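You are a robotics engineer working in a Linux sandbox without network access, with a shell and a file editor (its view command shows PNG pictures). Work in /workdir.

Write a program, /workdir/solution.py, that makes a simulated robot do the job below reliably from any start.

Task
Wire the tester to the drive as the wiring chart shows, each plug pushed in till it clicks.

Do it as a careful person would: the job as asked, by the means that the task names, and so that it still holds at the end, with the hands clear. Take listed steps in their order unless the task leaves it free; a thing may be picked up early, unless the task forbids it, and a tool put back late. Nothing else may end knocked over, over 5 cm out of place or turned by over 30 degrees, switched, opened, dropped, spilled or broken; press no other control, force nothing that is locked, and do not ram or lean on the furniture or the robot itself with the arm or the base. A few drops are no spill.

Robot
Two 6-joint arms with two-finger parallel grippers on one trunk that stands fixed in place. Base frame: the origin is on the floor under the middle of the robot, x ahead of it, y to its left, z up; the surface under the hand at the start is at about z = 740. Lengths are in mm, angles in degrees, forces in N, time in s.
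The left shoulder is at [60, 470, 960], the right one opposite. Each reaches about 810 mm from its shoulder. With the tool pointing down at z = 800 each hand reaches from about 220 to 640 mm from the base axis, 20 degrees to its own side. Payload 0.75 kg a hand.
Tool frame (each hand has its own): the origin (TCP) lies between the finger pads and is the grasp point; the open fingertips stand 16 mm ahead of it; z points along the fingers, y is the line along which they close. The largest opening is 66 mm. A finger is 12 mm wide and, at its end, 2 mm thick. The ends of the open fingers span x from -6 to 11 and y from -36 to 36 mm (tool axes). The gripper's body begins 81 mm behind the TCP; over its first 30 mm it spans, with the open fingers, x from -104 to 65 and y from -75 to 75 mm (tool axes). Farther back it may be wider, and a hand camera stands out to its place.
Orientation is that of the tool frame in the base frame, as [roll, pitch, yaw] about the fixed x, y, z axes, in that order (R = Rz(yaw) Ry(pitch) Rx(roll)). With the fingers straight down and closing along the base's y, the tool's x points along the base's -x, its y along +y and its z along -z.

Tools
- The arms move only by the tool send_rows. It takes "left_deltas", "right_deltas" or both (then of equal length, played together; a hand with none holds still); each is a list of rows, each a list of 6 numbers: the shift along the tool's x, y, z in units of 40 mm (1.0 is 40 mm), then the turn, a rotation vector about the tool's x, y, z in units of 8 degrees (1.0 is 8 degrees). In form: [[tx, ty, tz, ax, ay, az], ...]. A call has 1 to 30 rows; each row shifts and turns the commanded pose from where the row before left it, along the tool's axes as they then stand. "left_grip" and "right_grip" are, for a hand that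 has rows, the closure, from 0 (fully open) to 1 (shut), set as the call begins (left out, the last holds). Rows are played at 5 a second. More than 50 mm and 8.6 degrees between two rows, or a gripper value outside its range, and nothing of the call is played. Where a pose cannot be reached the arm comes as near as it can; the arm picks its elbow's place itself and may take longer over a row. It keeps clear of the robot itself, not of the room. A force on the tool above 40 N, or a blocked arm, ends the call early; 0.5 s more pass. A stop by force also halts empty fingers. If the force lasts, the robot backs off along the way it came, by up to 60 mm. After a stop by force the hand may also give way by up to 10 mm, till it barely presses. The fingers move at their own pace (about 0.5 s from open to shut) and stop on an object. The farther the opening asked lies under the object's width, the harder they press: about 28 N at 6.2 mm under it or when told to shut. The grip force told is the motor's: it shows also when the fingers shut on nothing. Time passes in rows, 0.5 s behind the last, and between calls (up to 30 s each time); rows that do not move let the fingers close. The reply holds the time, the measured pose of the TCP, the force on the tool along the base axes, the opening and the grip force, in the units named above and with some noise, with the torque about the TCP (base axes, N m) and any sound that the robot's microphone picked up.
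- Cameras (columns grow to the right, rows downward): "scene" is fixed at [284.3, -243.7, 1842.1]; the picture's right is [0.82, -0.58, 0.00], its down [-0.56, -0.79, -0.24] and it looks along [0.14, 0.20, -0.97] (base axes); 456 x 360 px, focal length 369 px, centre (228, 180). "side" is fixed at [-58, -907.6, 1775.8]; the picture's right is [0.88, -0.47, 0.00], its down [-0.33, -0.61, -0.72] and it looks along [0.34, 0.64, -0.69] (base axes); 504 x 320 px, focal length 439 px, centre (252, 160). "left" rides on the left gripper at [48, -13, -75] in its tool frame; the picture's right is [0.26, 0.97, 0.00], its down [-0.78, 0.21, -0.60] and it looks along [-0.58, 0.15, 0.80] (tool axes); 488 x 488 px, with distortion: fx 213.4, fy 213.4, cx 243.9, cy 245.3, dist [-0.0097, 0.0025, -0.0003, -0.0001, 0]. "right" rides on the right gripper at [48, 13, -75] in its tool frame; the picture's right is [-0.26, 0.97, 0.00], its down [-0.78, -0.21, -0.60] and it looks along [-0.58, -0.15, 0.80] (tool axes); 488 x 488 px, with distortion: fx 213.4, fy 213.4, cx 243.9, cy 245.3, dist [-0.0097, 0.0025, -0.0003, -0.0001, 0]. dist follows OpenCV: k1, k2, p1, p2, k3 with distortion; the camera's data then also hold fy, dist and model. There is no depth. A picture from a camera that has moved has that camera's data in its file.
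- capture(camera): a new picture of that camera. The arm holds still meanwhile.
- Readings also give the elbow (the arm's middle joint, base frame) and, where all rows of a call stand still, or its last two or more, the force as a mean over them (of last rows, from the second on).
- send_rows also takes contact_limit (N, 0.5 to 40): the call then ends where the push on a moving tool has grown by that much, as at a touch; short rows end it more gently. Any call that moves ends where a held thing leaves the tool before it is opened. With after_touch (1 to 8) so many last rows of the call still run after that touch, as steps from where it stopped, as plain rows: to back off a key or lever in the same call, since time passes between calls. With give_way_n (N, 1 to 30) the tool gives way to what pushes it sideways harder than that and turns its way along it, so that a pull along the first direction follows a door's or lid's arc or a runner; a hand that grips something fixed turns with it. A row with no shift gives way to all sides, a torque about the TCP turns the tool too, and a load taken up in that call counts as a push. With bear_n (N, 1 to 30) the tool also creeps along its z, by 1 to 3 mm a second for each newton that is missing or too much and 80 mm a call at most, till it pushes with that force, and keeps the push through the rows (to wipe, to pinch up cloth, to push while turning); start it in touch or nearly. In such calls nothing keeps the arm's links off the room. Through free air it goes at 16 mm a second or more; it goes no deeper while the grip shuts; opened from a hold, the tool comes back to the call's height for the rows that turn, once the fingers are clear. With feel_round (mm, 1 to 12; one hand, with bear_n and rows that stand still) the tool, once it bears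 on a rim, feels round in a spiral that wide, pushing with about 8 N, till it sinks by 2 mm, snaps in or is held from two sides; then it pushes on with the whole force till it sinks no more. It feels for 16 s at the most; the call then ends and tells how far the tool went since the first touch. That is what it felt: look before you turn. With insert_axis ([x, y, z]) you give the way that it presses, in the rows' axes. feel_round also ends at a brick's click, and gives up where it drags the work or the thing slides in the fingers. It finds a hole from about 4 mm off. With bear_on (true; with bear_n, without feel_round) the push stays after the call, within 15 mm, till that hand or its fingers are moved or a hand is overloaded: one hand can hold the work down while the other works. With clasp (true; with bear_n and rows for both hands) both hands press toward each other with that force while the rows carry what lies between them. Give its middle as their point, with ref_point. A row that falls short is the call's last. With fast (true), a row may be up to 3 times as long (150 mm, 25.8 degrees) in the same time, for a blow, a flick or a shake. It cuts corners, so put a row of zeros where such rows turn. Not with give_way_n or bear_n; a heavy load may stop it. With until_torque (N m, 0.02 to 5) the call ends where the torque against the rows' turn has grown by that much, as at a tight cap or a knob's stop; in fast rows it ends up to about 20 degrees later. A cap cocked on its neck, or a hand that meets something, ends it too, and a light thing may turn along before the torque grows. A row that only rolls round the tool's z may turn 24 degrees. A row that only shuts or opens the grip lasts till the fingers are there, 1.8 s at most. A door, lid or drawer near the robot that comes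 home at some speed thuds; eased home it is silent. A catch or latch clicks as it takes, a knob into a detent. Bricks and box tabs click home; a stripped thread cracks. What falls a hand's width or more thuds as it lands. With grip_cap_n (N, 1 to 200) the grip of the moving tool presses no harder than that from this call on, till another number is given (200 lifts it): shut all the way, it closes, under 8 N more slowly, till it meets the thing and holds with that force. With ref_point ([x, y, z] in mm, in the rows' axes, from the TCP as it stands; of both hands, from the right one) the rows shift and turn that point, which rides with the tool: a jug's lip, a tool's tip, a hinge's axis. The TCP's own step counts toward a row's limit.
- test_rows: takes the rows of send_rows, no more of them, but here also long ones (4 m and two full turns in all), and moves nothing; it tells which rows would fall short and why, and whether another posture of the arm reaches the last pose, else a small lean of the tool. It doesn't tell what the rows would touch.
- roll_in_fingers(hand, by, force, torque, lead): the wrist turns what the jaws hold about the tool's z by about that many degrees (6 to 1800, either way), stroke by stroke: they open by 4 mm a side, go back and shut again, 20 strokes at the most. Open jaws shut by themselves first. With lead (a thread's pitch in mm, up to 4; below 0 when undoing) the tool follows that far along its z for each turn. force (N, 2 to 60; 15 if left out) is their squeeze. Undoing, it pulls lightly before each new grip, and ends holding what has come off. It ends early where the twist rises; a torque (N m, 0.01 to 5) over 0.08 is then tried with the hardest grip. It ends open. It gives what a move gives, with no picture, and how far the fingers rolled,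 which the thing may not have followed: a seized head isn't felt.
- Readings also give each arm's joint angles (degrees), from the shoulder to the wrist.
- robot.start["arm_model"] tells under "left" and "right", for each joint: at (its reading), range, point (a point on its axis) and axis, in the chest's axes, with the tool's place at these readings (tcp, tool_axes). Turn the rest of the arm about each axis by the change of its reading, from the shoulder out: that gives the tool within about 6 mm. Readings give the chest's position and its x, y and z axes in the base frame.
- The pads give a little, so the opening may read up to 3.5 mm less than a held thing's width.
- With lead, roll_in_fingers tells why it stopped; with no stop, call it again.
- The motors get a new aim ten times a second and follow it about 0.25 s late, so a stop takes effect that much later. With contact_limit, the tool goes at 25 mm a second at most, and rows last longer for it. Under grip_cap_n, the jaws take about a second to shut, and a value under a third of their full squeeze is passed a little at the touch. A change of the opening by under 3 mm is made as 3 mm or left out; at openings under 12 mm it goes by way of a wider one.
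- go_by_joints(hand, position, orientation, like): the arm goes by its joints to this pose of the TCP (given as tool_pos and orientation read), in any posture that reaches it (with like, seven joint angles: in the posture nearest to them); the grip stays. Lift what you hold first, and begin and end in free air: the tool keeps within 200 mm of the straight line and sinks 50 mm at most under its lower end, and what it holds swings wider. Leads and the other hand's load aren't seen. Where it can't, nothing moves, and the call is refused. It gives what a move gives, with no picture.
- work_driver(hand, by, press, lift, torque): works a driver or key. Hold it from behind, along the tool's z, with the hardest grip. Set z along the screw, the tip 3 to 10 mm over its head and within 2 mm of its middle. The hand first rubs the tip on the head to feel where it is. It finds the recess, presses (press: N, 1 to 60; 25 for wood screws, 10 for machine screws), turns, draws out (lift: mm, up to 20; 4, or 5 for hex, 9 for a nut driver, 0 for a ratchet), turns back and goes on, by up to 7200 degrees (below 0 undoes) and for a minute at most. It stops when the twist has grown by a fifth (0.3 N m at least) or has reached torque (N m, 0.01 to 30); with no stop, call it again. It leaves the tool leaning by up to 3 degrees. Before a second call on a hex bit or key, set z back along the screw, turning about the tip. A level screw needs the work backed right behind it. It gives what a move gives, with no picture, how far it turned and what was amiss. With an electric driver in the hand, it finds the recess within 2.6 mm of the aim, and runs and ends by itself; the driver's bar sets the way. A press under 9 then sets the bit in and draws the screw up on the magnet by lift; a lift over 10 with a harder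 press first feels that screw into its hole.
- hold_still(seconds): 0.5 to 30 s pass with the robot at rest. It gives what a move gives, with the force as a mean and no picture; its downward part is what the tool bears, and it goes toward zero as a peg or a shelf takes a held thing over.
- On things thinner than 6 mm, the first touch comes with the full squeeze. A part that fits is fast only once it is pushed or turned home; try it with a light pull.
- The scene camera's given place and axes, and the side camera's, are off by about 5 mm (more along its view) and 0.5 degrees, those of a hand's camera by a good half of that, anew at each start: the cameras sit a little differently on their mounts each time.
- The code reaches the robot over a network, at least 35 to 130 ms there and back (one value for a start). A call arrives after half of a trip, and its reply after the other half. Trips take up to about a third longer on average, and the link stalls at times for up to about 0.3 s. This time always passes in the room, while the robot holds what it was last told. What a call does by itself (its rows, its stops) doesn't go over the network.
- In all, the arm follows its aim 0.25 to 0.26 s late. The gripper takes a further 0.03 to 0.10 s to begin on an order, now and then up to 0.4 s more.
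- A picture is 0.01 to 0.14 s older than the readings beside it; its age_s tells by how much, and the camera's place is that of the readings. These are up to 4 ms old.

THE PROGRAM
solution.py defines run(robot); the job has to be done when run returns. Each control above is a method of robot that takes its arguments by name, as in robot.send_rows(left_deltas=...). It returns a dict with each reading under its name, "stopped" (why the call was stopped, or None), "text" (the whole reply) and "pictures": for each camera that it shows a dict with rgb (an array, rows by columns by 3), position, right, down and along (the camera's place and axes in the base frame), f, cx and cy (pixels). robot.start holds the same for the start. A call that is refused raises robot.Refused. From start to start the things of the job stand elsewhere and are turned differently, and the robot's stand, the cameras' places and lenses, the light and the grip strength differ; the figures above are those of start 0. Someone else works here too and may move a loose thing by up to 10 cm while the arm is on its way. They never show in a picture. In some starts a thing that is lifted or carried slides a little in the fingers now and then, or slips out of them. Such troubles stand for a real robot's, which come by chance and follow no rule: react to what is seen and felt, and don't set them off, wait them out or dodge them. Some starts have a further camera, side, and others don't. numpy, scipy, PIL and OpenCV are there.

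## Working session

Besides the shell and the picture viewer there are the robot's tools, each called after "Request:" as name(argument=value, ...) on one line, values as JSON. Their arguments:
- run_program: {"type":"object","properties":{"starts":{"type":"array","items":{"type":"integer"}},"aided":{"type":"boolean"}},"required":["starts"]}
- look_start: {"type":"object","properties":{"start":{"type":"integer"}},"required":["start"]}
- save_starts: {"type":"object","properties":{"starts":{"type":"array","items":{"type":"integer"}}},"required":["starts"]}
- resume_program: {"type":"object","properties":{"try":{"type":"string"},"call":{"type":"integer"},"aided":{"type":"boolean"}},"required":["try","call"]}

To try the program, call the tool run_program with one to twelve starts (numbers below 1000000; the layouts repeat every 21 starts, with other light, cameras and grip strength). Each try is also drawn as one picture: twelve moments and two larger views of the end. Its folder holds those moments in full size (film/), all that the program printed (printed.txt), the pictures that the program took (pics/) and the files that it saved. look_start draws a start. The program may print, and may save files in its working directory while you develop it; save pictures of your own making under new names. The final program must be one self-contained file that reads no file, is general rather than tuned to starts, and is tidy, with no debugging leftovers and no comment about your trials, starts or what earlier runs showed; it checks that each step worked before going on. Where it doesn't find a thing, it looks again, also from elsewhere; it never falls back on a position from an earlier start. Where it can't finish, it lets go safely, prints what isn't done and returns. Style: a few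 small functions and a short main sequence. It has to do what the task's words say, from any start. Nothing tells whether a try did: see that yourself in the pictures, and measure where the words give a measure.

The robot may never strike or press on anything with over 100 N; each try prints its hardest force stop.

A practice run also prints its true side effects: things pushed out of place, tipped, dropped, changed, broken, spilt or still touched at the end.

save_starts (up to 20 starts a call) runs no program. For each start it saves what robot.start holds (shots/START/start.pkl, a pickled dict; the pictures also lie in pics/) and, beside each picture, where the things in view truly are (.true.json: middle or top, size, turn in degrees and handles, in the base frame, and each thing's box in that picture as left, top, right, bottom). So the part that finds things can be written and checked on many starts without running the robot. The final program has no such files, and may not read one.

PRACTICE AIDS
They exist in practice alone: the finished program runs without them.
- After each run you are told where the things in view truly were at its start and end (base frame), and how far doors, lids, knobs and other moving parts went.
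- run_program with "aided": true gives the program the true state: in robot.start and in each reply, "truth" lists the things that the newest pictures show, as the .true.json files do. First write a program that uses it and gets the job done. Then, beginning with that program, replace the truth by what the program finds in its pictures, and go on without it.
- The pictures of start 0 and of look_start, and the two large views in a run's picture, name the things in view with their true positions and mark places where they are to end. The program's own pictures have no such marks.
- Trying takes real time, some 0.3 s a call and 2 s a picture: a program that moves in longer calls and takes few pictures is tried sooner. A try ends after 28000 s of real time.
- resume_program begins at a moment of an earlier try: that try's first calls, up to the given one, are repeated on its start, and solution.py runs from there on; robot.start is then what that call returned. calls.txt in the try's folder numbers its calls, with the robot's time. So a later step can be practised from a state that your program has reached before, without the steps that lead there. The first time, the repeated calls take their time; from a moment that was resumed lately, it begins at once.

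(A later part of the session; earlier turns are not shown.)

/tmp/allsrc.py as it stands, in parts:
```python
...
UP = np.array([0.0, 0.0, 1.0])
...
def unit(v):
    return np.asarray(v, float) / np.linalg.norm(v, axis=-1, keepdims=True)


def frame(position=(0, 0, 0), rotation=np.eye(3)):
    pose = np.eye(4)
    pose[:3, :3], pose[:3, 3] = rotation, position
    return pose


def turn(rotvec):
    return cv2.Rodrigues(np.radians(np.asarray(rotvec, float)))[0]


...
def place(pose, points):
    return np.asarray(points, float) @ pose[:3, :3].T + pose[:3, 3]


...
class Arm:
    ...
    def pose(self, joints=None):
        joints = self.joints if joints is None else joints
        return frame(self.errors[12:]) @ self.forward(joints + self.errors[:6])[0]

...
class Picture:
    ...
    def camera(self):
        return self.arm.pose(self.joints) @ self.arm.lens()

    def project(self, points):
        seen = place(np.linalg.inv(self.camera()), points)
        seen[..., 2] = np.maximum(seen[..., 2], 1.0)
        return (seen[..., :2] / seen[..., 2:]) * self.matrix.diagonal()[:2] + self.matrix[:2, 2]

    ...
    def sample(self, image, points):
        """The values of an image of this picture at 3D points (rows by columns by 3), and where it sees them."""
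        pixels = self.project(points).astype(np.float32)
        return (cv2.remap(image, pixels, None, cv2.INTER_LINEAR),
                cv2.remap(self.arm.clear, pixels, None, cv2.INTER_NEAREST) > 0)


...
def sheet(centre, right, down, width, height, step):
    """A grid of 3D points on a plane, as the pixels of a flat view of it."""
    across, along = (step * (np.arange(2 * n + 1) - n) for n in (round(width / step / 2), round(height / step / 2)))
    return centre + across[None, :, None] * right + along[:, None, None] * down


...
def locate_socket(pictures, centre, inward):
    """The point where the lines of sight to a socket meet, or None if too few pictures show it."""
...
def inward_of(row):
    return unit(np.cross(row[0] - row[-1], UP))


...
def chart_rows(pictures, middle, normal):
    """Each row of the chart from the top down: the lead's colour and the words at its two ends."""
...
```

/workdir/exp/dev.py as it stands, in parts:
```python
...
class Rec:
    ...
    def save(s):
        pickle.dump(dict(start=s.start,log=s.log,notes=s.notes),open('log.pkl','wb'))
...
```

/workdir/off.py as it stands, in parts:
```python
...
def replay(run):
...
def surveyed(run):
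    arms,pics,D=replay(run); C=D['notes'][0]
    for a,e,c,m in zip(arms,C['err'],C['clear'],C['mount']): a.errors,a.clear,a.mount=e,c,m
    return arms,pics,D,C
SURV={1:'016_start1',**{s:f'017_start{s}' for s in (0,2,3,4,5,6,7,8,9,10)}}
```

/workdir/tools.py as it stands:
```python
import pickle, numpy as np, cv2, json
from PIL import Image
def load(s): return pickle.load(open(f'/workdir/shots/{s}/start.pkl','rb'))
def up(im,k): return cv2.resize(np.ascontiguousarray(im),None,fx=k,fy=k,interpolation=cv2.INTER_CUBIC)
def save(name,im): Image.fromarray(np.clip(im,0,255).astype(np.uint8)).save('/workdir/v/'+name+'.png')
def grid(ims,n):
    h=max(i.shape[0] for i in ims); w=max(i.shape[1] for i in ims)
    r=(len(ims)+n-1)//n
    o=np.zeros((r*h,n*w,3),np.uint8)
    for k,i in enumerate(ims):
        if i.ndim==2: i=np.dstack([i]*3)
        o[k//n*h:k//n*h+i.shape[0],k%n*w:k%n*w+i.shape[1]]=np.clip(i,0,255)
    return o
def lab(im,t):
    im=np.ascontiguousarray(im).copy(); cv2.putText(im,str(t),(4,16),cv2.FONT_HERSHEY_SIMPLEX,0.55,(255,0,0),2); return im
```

View /workdir/v/a.png

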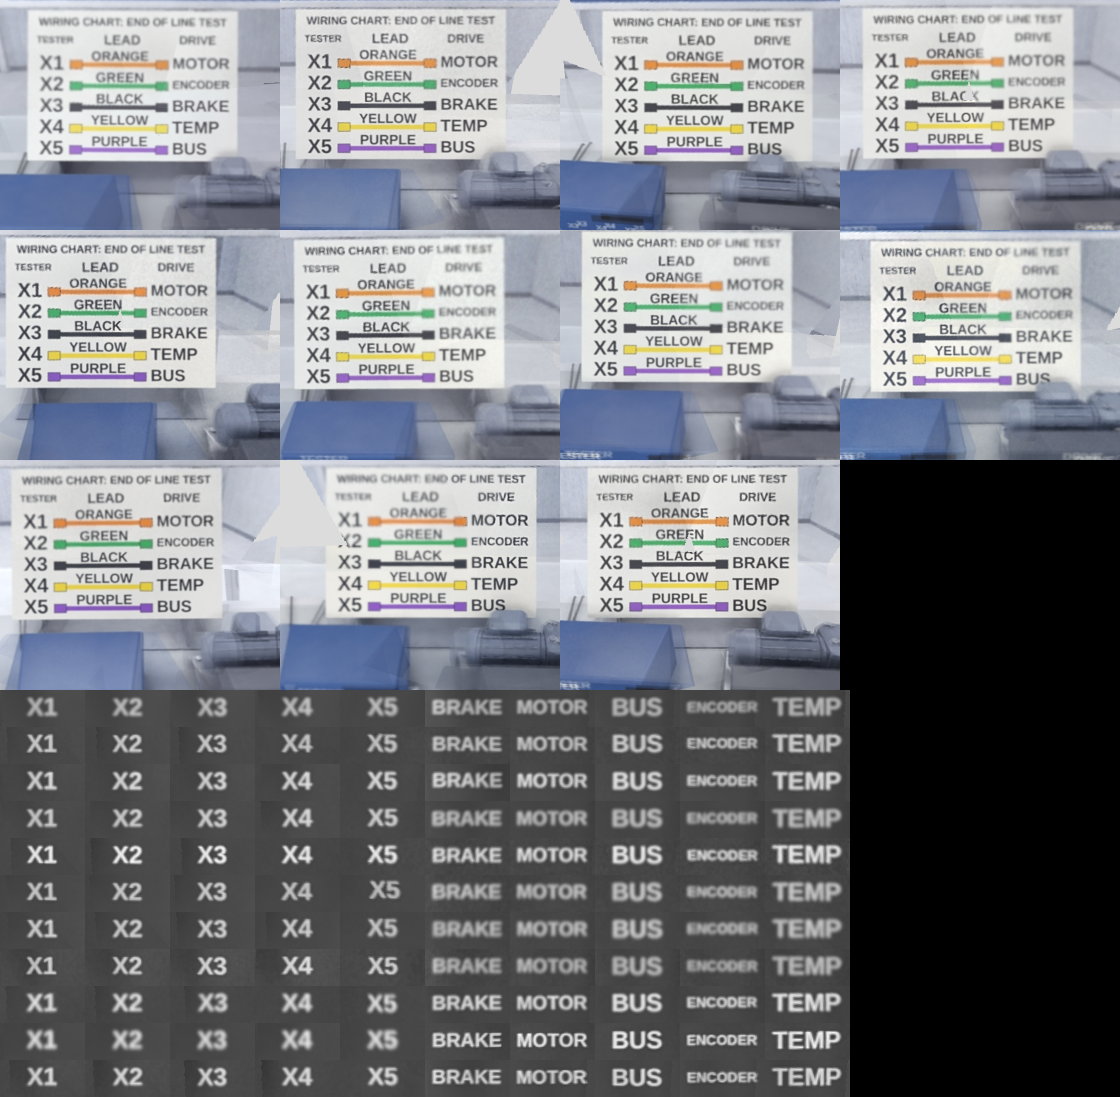

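```bash
cd /workdir; cat exp/e9.py | head -40; cat > /tmp/a.py <<'E'
from off import *
arms,pics,D=replay('014_start1')
print(len(pics),[(p.arm.side[0],p.width,p.arm.pose(p.joints)[:3,3].round(0).tolist()) for p in pics])
E
ls runs; ./py /tmp/a.py
```

```text
STIFF=np.array([1.33,4.5,4.1,1.0,1.45,0.5])
def strain(a,point,F):
    P,J=a.forward(a.joints+a.errors[:6]); r=(point-P[:3,3])/1000
    return (J[:3].T@F*180/np.pi/1000+J[3:].T@np.cross(r,F))/STIFF
def command(a,c0,c1,rest=3,**o):
    n=int(np.abs(c1-c0).max()/1.0)+1; last=a.forward(c0)[0]; rows=[]
    for k in range(1,n+1):
        pose=a.forward(c0+(c1-c0)*k/n)[0]; ch=np.linalg.inv(last)@pose; last=pose
        rows.append(np.r_[ch[:3,3]/40,rotvec(ch[:3,:3])/8].tolist())
    a.read(a.robot.send_rows(**{a.side+'_deltas':rows+[[0.0]*6]*rest},**o))
    return a.joints if a.reply['stopped'] else c1
up=lambda T,h: frame(T[:3,3]+h*UP,T[:3,:3])

def job(robot,a,colour,c,yaw,S,tilt=20):
    ax=np.array([np.cos(np.radians(yaw)),np.sin(np.radians(yaw)),0]); tip=np.array(c)+28.5*ax
    G=hand_pose(tip-31*ax,yaw,tilt); G[:3,3]-=11*G[:3,2]
    assert a.move(up(G,120),up(G,45),grip=26)
    a.move(up(G,22),grip=26); a.look()
    for h in (10,2,-1): a.move(up(G,h),rest=2)
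    a.play([a.joints],rest=4,grip=0); a.look()
    hold=np.linalg.inv(a.pose())@hand_pose(tip,yaw,0); hold[:3,:3]=G[:3,:3].T@hand_pose(tip,yaw,0)[:3,:3]; hold[1,3]=0
    a.move(up(G,80))
    S=np.array(S); at=lambda d,y=0,z=0: hand_pose(S+[-d,y,z])@np.linalg.inv(hold)
    assert a.move(up(at(50),40),at(40))
    X=np.array([1.0,0,0]); tipnow=lambda: (a.pose()@hold)[:3,3]-S; force=lambda: -np.array(a.reply.get(a.side+'_mean force',a.reply[a.side+'_ft_force']))
    def push(c,F,fr):
        T=a.pose()@hold; err=F*X+fr-force()
        return command(a,c,c+strain(a,T[:3,3],err)+a.joints_for(hand_pose(T[:3,3])@np.linalg.inv(hold),a.joints)-a.joints)
    def approach(y,z):
        a.move(at(24,y,z)); log=[]; fr=[]
        for d in (18,13,9,6,3): a.move(at(d,y,z),rest=2); log.append(tipnow()-[-d,y,z]); fr.append(force())
        robot.notes.append((a.side,log)); free=tipnow(); a.look()
        a.move(at(-1.5,y,z),rest=2)
        return free,np.median(fr,0)
    for y,z in [(0,0),(0,1),(0,2),(0,3),(0,4),(0,-1),(0,-2),(0,-3),(1.5,1),(3,1),(-1.5,1),(-3,1)]:
        free,fr=approach(y,z); t1=tipnow(); c=a.joints+a.trail*FRICTION
        for F in (4,7,8): c=push(c,F,fr)
        print(a.side,(y,z),'free',free,'touch',t1,'push',tipnow(),force()-fr,a.reply['stopped'])
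        c=command(a,c,a.joints); a.trail=np.zeros(6); t=tipnow(); a.move(at(6,t[1],t[2]),step=3)
    free,fr=approach(0,8); c=a.joints+a.trail*FRICTION
003_start0
004_start0
004_start5
005_start0
007_start1
008_start1
009_start1
010_start1
010_start5
011_start1
012_start1
013_start1
014_start1
015_start1
016_start1
017_start0
017_start10
017_start2
017_start3
017_start4
017_start5
017_start6
017_start7
017_start8
017_start9
32 [('r', 25.9, [315.0, -411.0, 782.0]), ('r', 13.5, [315.0, -411.0, 761.0]), ('r', 13.5, [462.0, -366.0, 796.0]), ('r', 13.5, [460.0, -368.0, 797.0]), ('r', 13.5, [462.0, -366.0, 799.0]), ('r', 13.5, [461.0, -367.0, 800.0]), ('r', 13.5, [460.0, -366.0, 800.0]), ('r', 13.5, [461.0, -368.0, 796.0]), ('r', 13.5, [461.0, -367.0, 796.0]), ('r', 13.5, [460.0, -366.0, 794.0]), ('r', 13.5, [461.0, -365.0, 797.0]), ('r', 13.5, [462.0, -364.0, 798.0]), ('r', 13.5, [462.0, -368.0, 797.0]), ('r', 13.5, [460.0, -370.0, 798.0]), ('r', 13.5, [461.0, -367.0, 805.0]), ('r', 13.5, [461.0, -368.0, 805.0]), ('l', 25.9, [472.0, 190.0, 784.0]), ('l', 13.5, [471.0, 189.0, 760.0]), ('l', 13.5, [461.0, 14.0, 797.0]), ('l', 13.3, [459.0, 14.0, 797.0]), ('l', 13.3, [460.0, 13.0, 798.0]), ('l', 13.5, [461.0, 14.0, 799.0]), ('l', 13.7, [460.0, 14.0, 800.0]), ('l', 13.7, [460.0, 14.0, 794.0]), ('l', 13.5, [459.0, 13.0, 793.0]), ('l', 13.5, [461.0, 12.0, 793.0]), ('l', 13.5, [460.0, 15.0, 797.0]), ('l', 13.5, [460.0, 18.0, 798.0]), ('l', 13.5, [460.0, 12.0, 797.0]), ('l', 13.5, [459.0, 10.0, 796.0]), ('l', 13.5, [459.0, 14.0, 804.0]), ('l', 13.5, [455.0, 17.0, 798.0])]
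```

```bash
cd /workdir; cat > /tmp/a.py <<'E'
from off import *
arms,pics,D=replay('014_start1')
ims=[up(pics[i].rgb[200:440,140:380],2) for i in (0,1,2,16,17,18)]
save('a',grid(ims,3))
arms,pics,D,C=surveyed(SURV[3])
save('b',grid([pics[i].rgb for i in (0,1,11,12)],2))
E
rm -f v/a.png v/b.png; ./py /tmp/a.py
```

```text
(no output)
```

View /workdir/v/a.png

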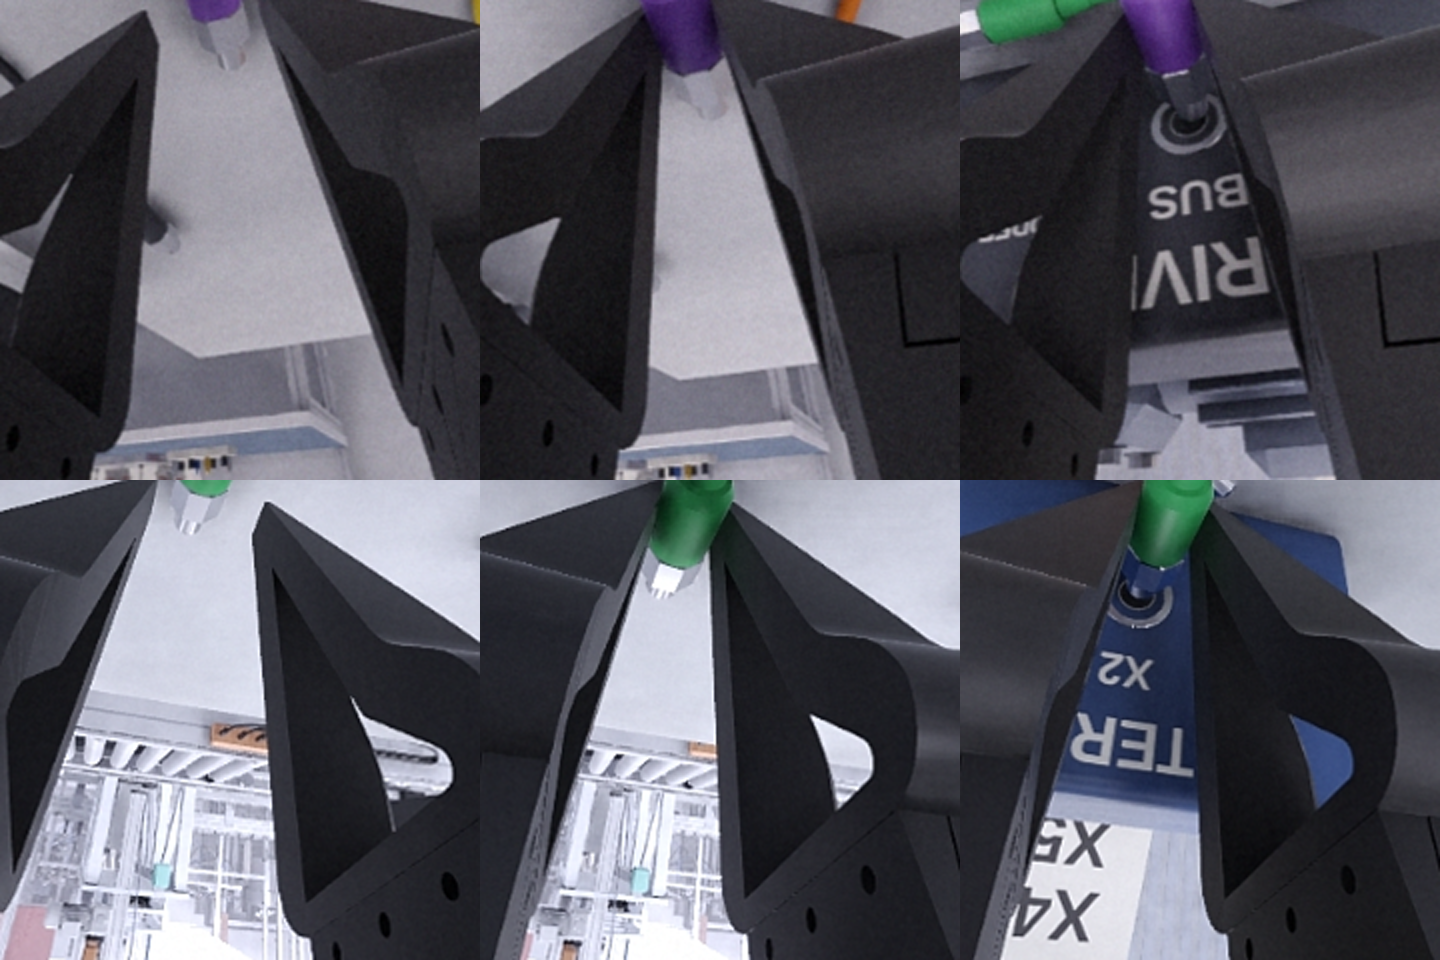

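View /workdir/v/b.png

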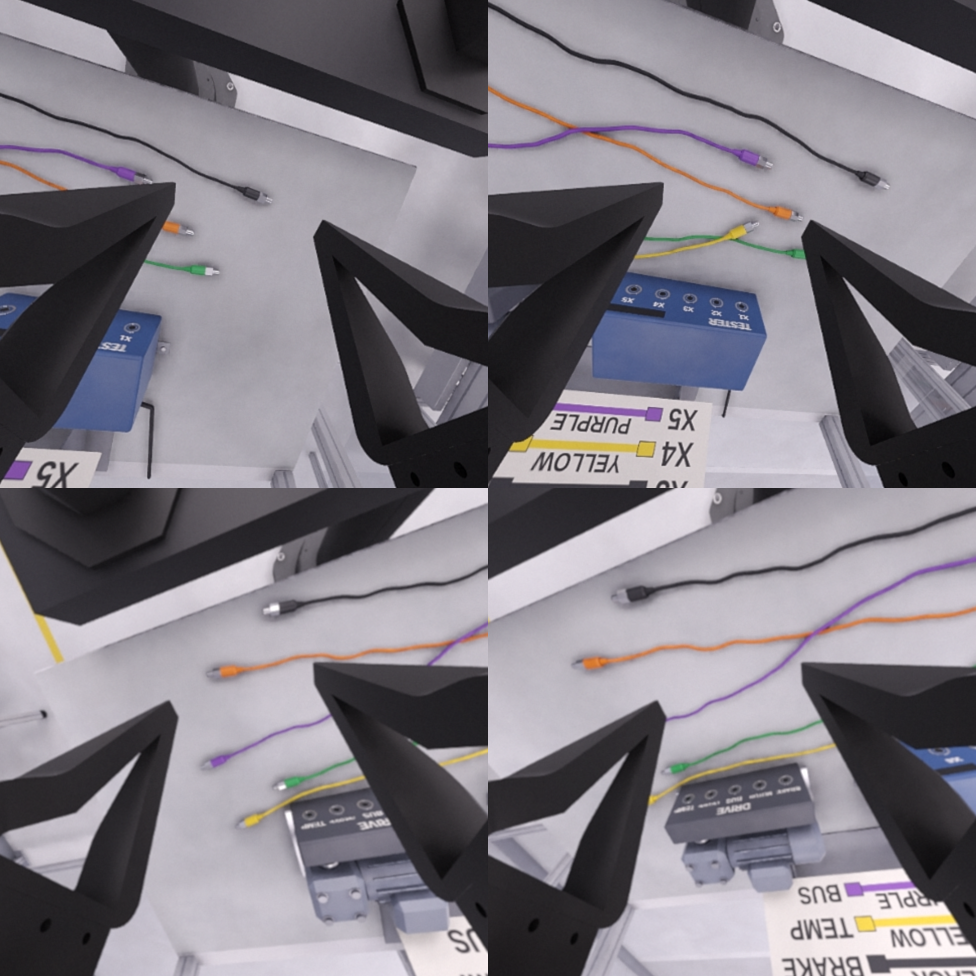

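```bash
cd /workdir; cat > /tmp/a.py <<'E'
from off import *
CH=pickle.load(open('charts.pkl','rb')); OUT={}
hue=lambda c: np.degrees(np.arctan2(np.sqrt(3)*(c[...,1]-c[...,2]),2*c[...,0]-c[...,1]-c[...,2]))
names=['orange','green','black','yellow','purple']
for s in sorted(SURV):
    arms,pics,D,C=surveyed(SURV[s]); pts,m,n,T=CH[s]
    rows,flat,ink=chart_rows([p for p in pics if p.camera()[2,3]>1000],m,n)
    cols=[r[0] for r in rows]
    if len(cols)==4: cols.insert(1,np.array([.3,.7,.45]))
    R=[]
    for row in C['rows']:
        P=[locate_socket(pics,x,inward_of(row)) for x in row]; R.append(np.array([x if p is None else p for p,x in zip(P,row)]))
    OUT[s]=dict(cols=np.array(cols),rows=R)
    tz=np.mean(R,(0,1))[2]-44
    top=[pics[i] for i in (0,1,11,12)]
    o=[]
    TT={}
    for p in top:
        for t in p.truth:
            if 'plug' in t['name']: TT[(t['name'].split()[0],round(t['centre'][1],-1))]=np.array(t['centre'])
    for k,nm in enumerate(names):
        cs=[]
        for (n_,_),c in TT.items():
            if n_!=nm: continue
            for p in top:
                w,seen=p.sample(p.rgb.astype(np.float32),sheet(np.array([330,p.camera()[1,3],tz]),np.array([0,-1.,0]),np.array([-1.,0,0]),400,260,5))
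                white=np.median(w[seen],0)
                v,seen=p.sample(p.rgb.astype(np.float32),sheet(c,np.array([0,-1.,0]),np.array([-1.,0,0]),6,6,2))
                if seen.all(): cs.append(np.median(v,(0,1))/white)
        cs=np.array(cs); c=np.median(cs,0)
        o.append(f'{nm[:2]} {hue(cols[k]):4.0f}/{hue(c):4.0f} c{np.ptp(cols[k]):.2f}/{np.ptp(c):.2f} v{c.max():.2f}')
    print(s,'|'.join(o),white.round())
pickle.dump(OUT,open('scene.pkl','wb'))
print([t['name'] for t in pics[0].truth]); print([t for t in pics[0].truth if 'plug' in t['name']][0])
E
time ./py /tmp/a.py
```

```text
0 or   29/  28 c0.47/0.80 v1.18|gr  142/ 139 c0.30/0.48 v0.95|bl -110/-112 c0.04/0.03 v0.37|ye   53/  52 c0.52/0.77 v1.28|pu  -87/ -86 c0.33/0.37 v0.89 [195. 187. 194.]
1 or   30/  29 c0.52/0.83 v1.15|gr  143/ 140 c0.34/0.44 v0.87|bl -122/-118 c0.05/0.03 v0.34|ye   54/  53 c0.61/0.81 v1.20|pu  -88/ -82 c0.38/0.40 v0.95 [172. 168. 178.]
2 or   31/  26 c0.54/0.67 v1.05|gr  139/ 136 c0.38/0.35 v0.79|bl -116/-100 c0.03/0.02 v0.44|ye   53/  52 c0.63/0.61 v1.05|pu  -88/ -82 c0.37/0.39 v0.89 [164. 157. 161.]
3 or   30/  28 c0.53/0.81 v1.16|gr  142/ 138 c0.40/0.41 v0.86|bl -114/ -98 c0.04/0.03 v0.43|ye   54/  51 c0.60/0.72 v1.13|pu  -85/ -84 c0.36/0.39 v0.89 [195. 189. 198.]
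4 or   28/  22 c0.54/0.81 v1.15|gr  143/ 145 c0.36/0.36 v0.79|bl -130/-127 c0.05/0.04 v0.32|ye   54/  50 c0.63/0.78 v1.18|pu  -93/ -88 c0.39/0.43 v0.93 [154. 160. 178.]
5 or   31/  26 c0.56/0.78 v1.24|gr  142/ 139 c0.34/0.48 v0.94|bl -122/-115 c0.03/0.03 v0.42|ye   54/  52 c0.61/0.79 v1.22|pu  -87/ -90 c0.37/0.43 v0.98 [167. 163. 167.]
6 or   30/  27 c0.57/0.41 v0.96|gr  143/ 139 c0.37/0.33 v0.85|bl -115/-112 c0.04/0.02 v0.28|ye   53/  55 c0.61/0.36 v0.93|pu  -89/ -81 c0.38/0.31 v0.92 [156. 152. 161.]
7 or   29/  24 c0.47/0.40 v1.02|gr  147/ 171 c0.34/0.08 v0.77|bl -134/-139 c0.08/0.05 v0.62|ye   53/  49 c0.54/0.56 v1.10|pu  -93/-108 c0.36/0.14 v0.83 [162. 172. 190.]
8 or   28/-111 c0.55/0.02 v0.83|gr  140/-144 c0.37/0.04 v0.77|bl -129/-136 c0.05/0.04 v0.63|ye   54/ 156 c0.64/0.08 v0.83|pu  -91/-133 c0.40/0.03 v0.84 [163. 153. 156.]
9 or   26/  28 c0.50/0.74 v1.17|gr  142/ 139 c0.39/0.49 v0.81|bl -134/-137 c0.06/0.05 v0.35|ye   53/  50 c0.62/0.66 v1.13|pu  -93/ -89 c0.40/0.38 v0.97 [155. 161. 178.]
10 or   30/  27 c0.59/0.84 v1.20|gr  142/ 138 c0.40/0.47 v0.85|bl -123/-121 c0.03/0.03 v0.41|ye   53/  52 c0.64/0.82 v1.20|pu  -90/ -91 c0.39/0.42 v0.88 [169. 170. 178.]
['black lead', 'black plug', 'black plug', 'purple lead', 'purple plug', 'purple plug', 'orange lead', 'orange plug', 'orange plug', 'yellow lead', 'yellow plug', 'yellow plug', 'green lead', 'green plug', 'green plug']
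{'name': 'black plug', 'centre': [255.0, 331.0, 747.0], 'size': [15.0, 15.0, 57.0], 'yaw': -3.0, 'tilt': 90, 'foot_top_z': [740.0, 755.0]}
real	1m6.027s
user	1m5.196s
sys	0m0.621s
```

```bash
cd /workdir; cat > src/f_plugs.py <<'E'


# ---------------------------------------------------------------- plugs

# A plug's pose has its origin at the tip and its x axis pointing ahead.
BARREL = 32.0       # the middle of the coloured barrel, behind the tip
LYING = 7.4         # height of the axis of a plug that lies on the table
PROFILE = [21, 43, 46.5, 46.6, 57], [7.3, 7.3, 5.5, 4.5, 3.25]  # radius of the coloured part along the plug


def plug_pose(tip, yaw, pitch=0.0):
    return frame(tip, turn(yaw * UP) @ turn([0, pitch, 0]))


def colour_share(rgb, white, colour):
    """From 0 to 1: how much of each pixel has a lead's colour."""
    shade = rgb / white
    tint, own = shade - shade.mean(-1, keepdims=True), colour - colour.mean()
    strength = np.linalg.norm(tint, axis=-1) + 1e-6
    if np.ptp(colour) < 0.15:
        return np.clip((0.85 - shade.max(-1)) / 0.35, 0, 1) * np.clip(3 - strength / 0.05, 0, 1)
    off_hue = np.degrees(np.arccos(np.clip(tint @ unit(own) / strength, -1, 1)))
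    return np.clip(strength / np.linalg.norm(own) * 1.3 - 0.1, 0, 1) * np.clip((21 - off_hue) / 8, 0, 1)


def plug_pattern(yaw, step):
    """Weights that add up to 1 over a plug seen from above and to -1 round it."""
    y, x = np.meshgrid(*[np.arange(-round(30 / step), round(30 / step) + 1) * step] * 2)
    ahead, aside, _ = turn(-yaw * UP) @ np.array([x.ravel(), y.ravel(), 0 * x.ravel()])
    behind, outside = BARREL - ahead, abs(aside) - np.interp(BARREL - ahead, *PROFILE)
    body = np.clip(0.5 - np.maximum(outside, abs(behind - 39) - 18) / step, 0, 1)
    round_it = (outside < 5) * (abs(behind - 35) < 22) * (1 - body)
    return (body / body.sum() - round_it / round_it.sum()).reshape(x.shape).astype(np.float32)


def spot_plugs(picture, colours, table):
    """For each lead, the places in one picture that look like a lying plug: (score, barrel's middle, yaw)."""
    step, yaws = 1.5, np.arange(0, 360, 10)
    points = sheet([410, picture.camera()[1, 3], table + LYING], np.array([0, 1, 0]), np.array([1, 0, 0]), 760, 560, step)
    flat, seen = picture.sample(picture.rgb.astype(np.float32), points)
    balance = unit(np.median(flat[seen], axis=0))
    level = cv2.blur(cv2.morphologyEx((flat / balance).min(2), cv2.MORPH_CLOSE, np.ones((21, 21))), (9, 9))
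    white = np.maximum(level, 0.6 * np.median(level[seen]))[..., None] * balance
    patterns = np.array([plug_pattern(yaw, step) for yaw in yaws])
    spots = []
    for colour in colours:
        share = (colour_share(flat, white, colour) * seen).astype(np.float32)
        score = np.array([cv2.filter2D(share, -1, pattern) for pattern in patterns])
        best = score.max(0) * ndimage.minimum_filter(seen, 21, mode='constant')
        peaks = (best == ndimage.maximum_filter(best, 15)) & (best > 0.3)
        spots.append(list(zip(best[peaks], points[peaks], yaws[score.argmax(0)[peaks]])))
    return spots
E
cat > /tmp/a.py <<'E'
from off import *
SC=pickle.load(open('scene.pkl','rb'))
names=['orange','green','black','yellow','purple']
for s in sorted(SURV):
    arms,pics,D,C=surveyed(SURV[s]); cols=SC[s]['cols']; tz=np.mean(SC[s]['rows'],(0,1))[2]-44
    top=[pics[i] for i in (0,1,11,12)]; t0=time.time()
    S=[spot_plugs(p,cols,tz) for p in top]; t0=time.time()-t0
    TT={}
    for p in top:
        for t in p.truth:
            if 'plug' in t['name']: TT[(t['name'].split()[0],round(t['centre'][1],-1))]=(np.array(t['centre']),t['yaw'])
    o=[]
    for k,nm in enumerate(names):
        al=[x for sp in S for x in sp[k]]; used=set(); w=''
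        for (n_,_),(c,y) in TT.items():
            if n_!=nm: continue
            m=[i for i,x in enumerate(al) if np.linalg.norm((x[1]-c)[:2])<22]; used|=set(m)
            m=sorted(m,key=lambda i:-al[i][0])
            w+=' '+('%.2f@%d'%(al[m[0]][0],al[m[0]][2])+('!' if any(abs((al[i][2]-al[m[0]][2]+180)%360-180)>30 for i in m) else '') if m else 'MISS%s'%c[:2])
        f=[al[i] for i in range(len(al)) if i not in used]
        if f: b=max(f,key=lambda x:x[0]); w+=' f%.2f'%b[0]+(str(b[1][:2].round()) if b[0]>0.45 else '')
        o.append(nm[:2]+w)
    print(s,'%.1fs'%t0,'|'.join(o))
E
time ./py /tmp/a.py
```

```text
0 6.7s or 0.75@90 0.73@270 f0.48[ 402. -361.]|gr 0.70@90! 0.68@270 f0.52[ 472. -306.]|bl 0.69@90 0.70@270 f0.65[620.  21.]|ye 0.69@90 0.72@270 f0.70[ 202. -662.]|pu 0.77@90 0.75@270 f0.43
1 7.0s or 0.67@60 MISS[ 355. -584.] f0.50[ 354. -551.]|gr 0.76@90! 0.66@270 f0.57[468.  23.]|bl 0.66@90 0.79@270 f0.60[ 634. -346.]|ye 0.81@90 0.61@270 f0.61[ 149. -711.]|pu 0.79@90 0.79@260 f0.35
2 6.5s or 0.74@90 0.61@280! f0.56[ 516. -235.]|gr 0.63@90 0.72@270! f0.52[ 506. -183.]|bl 0.78@90 0.67@270 f0.75[630.  85.]|ye 0.74@90 0.69@270 f0.68[ 167. -646.]|pu 0.72@90 0.77@270 f0.47[470. 184.]
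3 5.3s or 0.77@90 0.82@260 f0.46[352. -26.]|gr 0.75@100 0.68@270 f0.49[448. 214.]|bl 0.77@80 0.77@260 f0.76[620.  22.]|ye 0.78@130 0.59@290! f0.69[ 197. -675.]|pu 0.80@90! 0.71@280 f0.42
4 5.2s or 0.82@90 0.72@270 f0.55[346.  56.]|gr 0.77@90 0.65@270 f0.52[ 472. -383.]|bl 0.74@80 0.77@260 f0.56[ 638. -437.]|ye 0.82@90 0.76@270 f0.69[ 148. -712.]|pu 0.79@90 0.80@270 f0.41
5 5.1s or 0.70@70 0.74@270 f0.47[374.  70.]|gr 0.69@90! 0.61@270 f0.54[522. 126.]|bl 0.79@90 0.76@270 f0.60[ 197. -253.]|ye 0.79@90 0.74@270 f0.68[ 196. -699.]|pu 0.78@100 0.75@270 f0.46[372.  37.]
6 5.1s or 0.81@100 0.81@250 f0.44|gr 0.76@90 0.72@270 f0.51[420.  86.]|bl 0.63@90! 0.69@270 f0.59[ 636. -250.]|ye 0.79@90 0.66@280 f0.68[ 150. -692.]|pu 0.82@90 0.69@270 f0.39
7 5.0s or 0.81@90 0.82@270 f0.45|gr 0.71@90 0.63@270 f0.56[491. -28.]|bl 0.77@90 0.77@270 f0.73[630.  14.]|ye 0.68@90 0.70@260 f0.69[ 194. -679.]|pu 0.79@90 0.76@270 f0.41
8 5.0s or 0.80@90 0.79@260 f0.47[ 338. -102.]|gr 0.75@80 0.70@270 f0.45[468.  30.]|bl 0.65@90 0.79@270 f0.66[ 568. -104.]|ye 0.81@90 0.80@270 f0.41|pu 0.80@80 0.79@260 f0.40
9 5.0s or 0.75@90 0.80@270 f0.47[322. 285.]|gr 0.73@90 0.76@270 f0.47[ 461. -236.]|bl 0.69@100 0.69@270 f0.55[ 620. -245.]|ye 0.68@90 0.69@290 f0.67[ 148. -654.]|pu 0.80@90 0.78@270 f0.44
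10 5.0s or 0.82@90 0.81@270 f0.44|gr 0.79@90 0.73@270 f0.47[ 452. -244.]|bl 0.72@90 0.67@270 f0.61[551.  20.]|ye 0.79@100 0.80@270 f0.67[ 144. -685.]|pu 0.75@100 0.82@280 f0.45
real	1m3.185s
user	1m2.910s
sys	0m0.849s
```

```bash
cd /workdir; cat > /tmp/a.py <<'E'
from off import *
SC=pickle.load(open('scene.pkl','rb')); ims=[]
for s,i in ((1,11),(1,12),(2,11),(3,11),(0,1),(6,0)):
    arms,pics,D,C=surveyed(SURV[s]); cols=SC[s]['cols']; table=np.mean(SC[s]['rows'],(0,1))[2]-44
    picture=pics[i]; step=1.5
    points = sheet([410, picture.camera()[1, 3], table + LYING], np.array([0, 1, 0]), np.array([1, 0, 0]), 760, 560, step)
    flat, seen = picture.sample(picture.rgb.astype(np.float32), points)
    ims.append(lab(np.clip(flat*(0.5+0.5*seen[...,None]),0,255).astype(np.uint8),f'{s} {i}'))
save('a',grid(ims,3))
E
rm -f v/a.png; ./py /tmp/a.py
```

```text
(no output)
```

View /workdir/v/a.png

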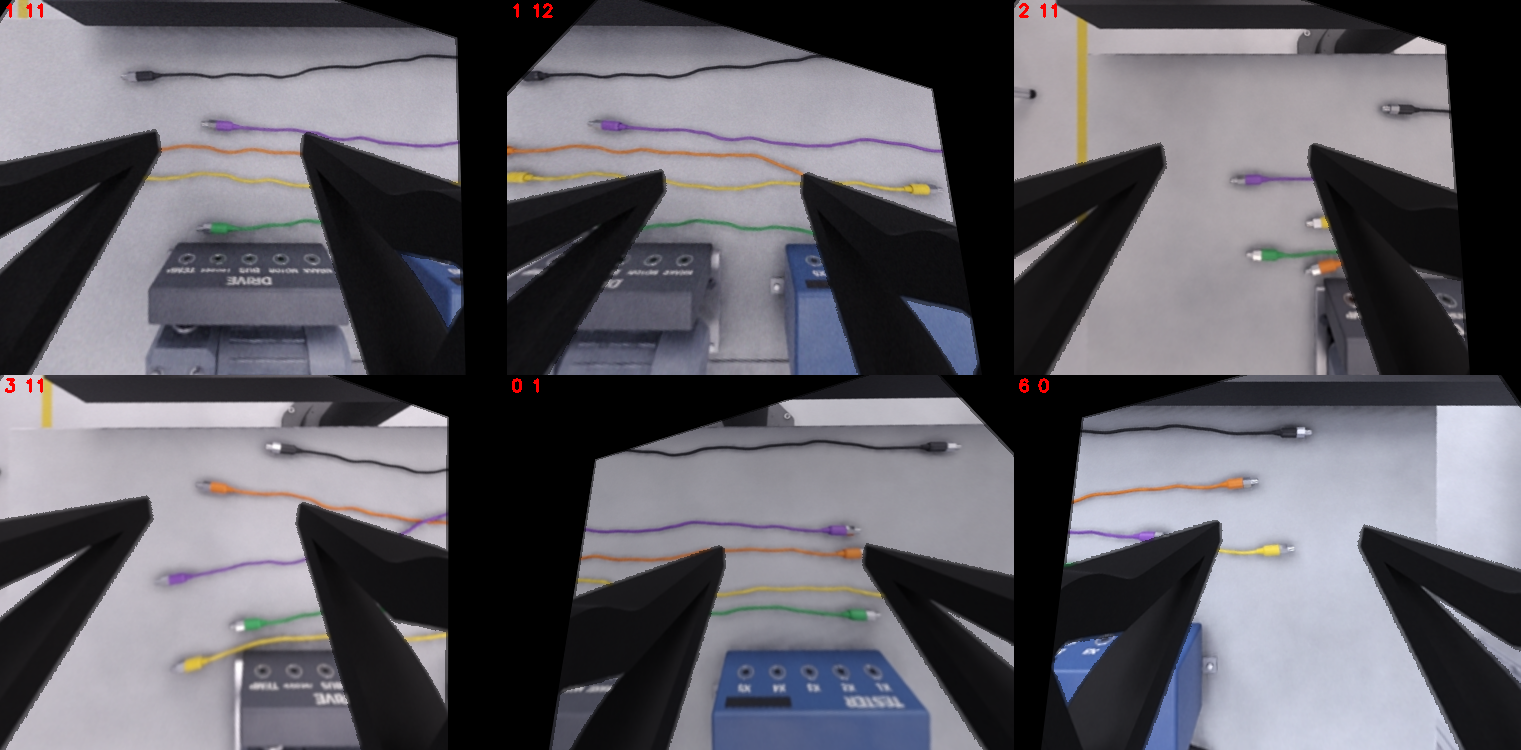

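```bash
cd /workdir; cat > /tmp/a.py <<'E'
from off import *
def finger(width,side):
    z=np.array([16,-52,-62.])[:,None]; back=16-z
    return np.array([[x,side*(width/2+y),z] for z in (16,-20,-52,-64) for x in (-2-0.37*(16-z),9+0.3*(16-z)) for y in (0,min(28,2+0.38*(16-z)))])
arms,pics,D=replay('014_start1'); a2,p2,_,_=surveyed('016_start1')
for a,b in zip(arms,a2): a.errors=b.errors
ims=[]
for p in (p2[11],pics[0],pics[1],p2[0],pics[16],pics[17]):
    im=up(np.clip(p.rgb*2.0,0,255).astype(np.uint8),1)
    for side in (-1,1):
        px=p.project(place(p.arm.pose(p.joints),finger(p.width,side)))
        cv2.polylines(im,[cv2.convexHull(np.int32(px*16))],True,(255,0,0),1,cv2.LINE_AA,4)
    ims.append(im)
save('a',grid(ims,3))
E
rm -f v/a.png; ./py /tmp/a.py
```

```text
(no output)
```

View /workdir/v/a.png

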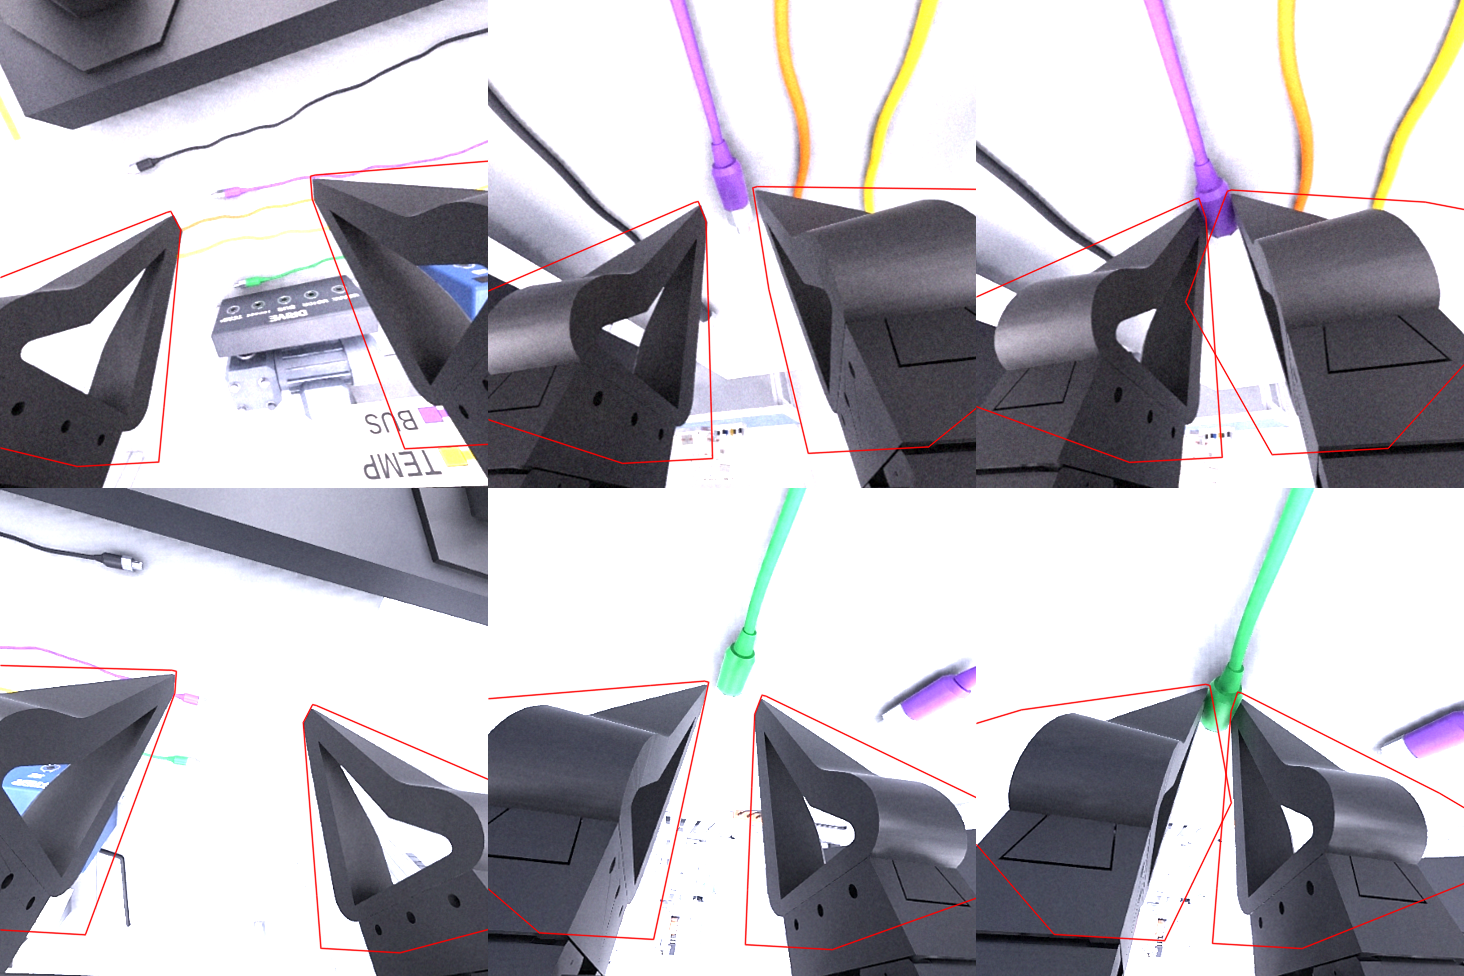

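```bash
cd /workdir; cat > /tmp/a.py <<'E'
from off import *
FINGER=np.array([(x,y,z) for z,xs,ys in [(16,(-2,9),(0,2)),(-30,(-19,21),(2.6,19)),(-62,(-30,22),(4.5,28)),(-75,(-45,22),(5,45))] for x in xs for y in ys])
def finger(width,side):
    return (FINGER+[0,max(width,14.6)/2,0])*[1,side,1]
arms,pics,D=replay('014_start1'); a2,p2,_,_=surveyed('016_start1')
for a,b in zip(arms,a2): a.errors=b.errors
ims=[]
for p in (p2[11],pics[0],pics[1],p2[0],pics[16],pics[17]):
    im=up(np.clip(p.rgb*1.5,0,255).astype(np.uint8),1)
    for side in (-1,1):
        px=p.project(place(p.arm.pose(p.joints),finger(p.width,side)))
        cv2.polylines(im,[cv2.convexHull(np.int32(px*16))],True,(255,0,0),1,cv2.LINE_AA,4)
    ims.append(im)
save('a',grid(ims,3))
E
rm -f v/a.png; ./py /tmp/a.py
```

```text
(no output)
```

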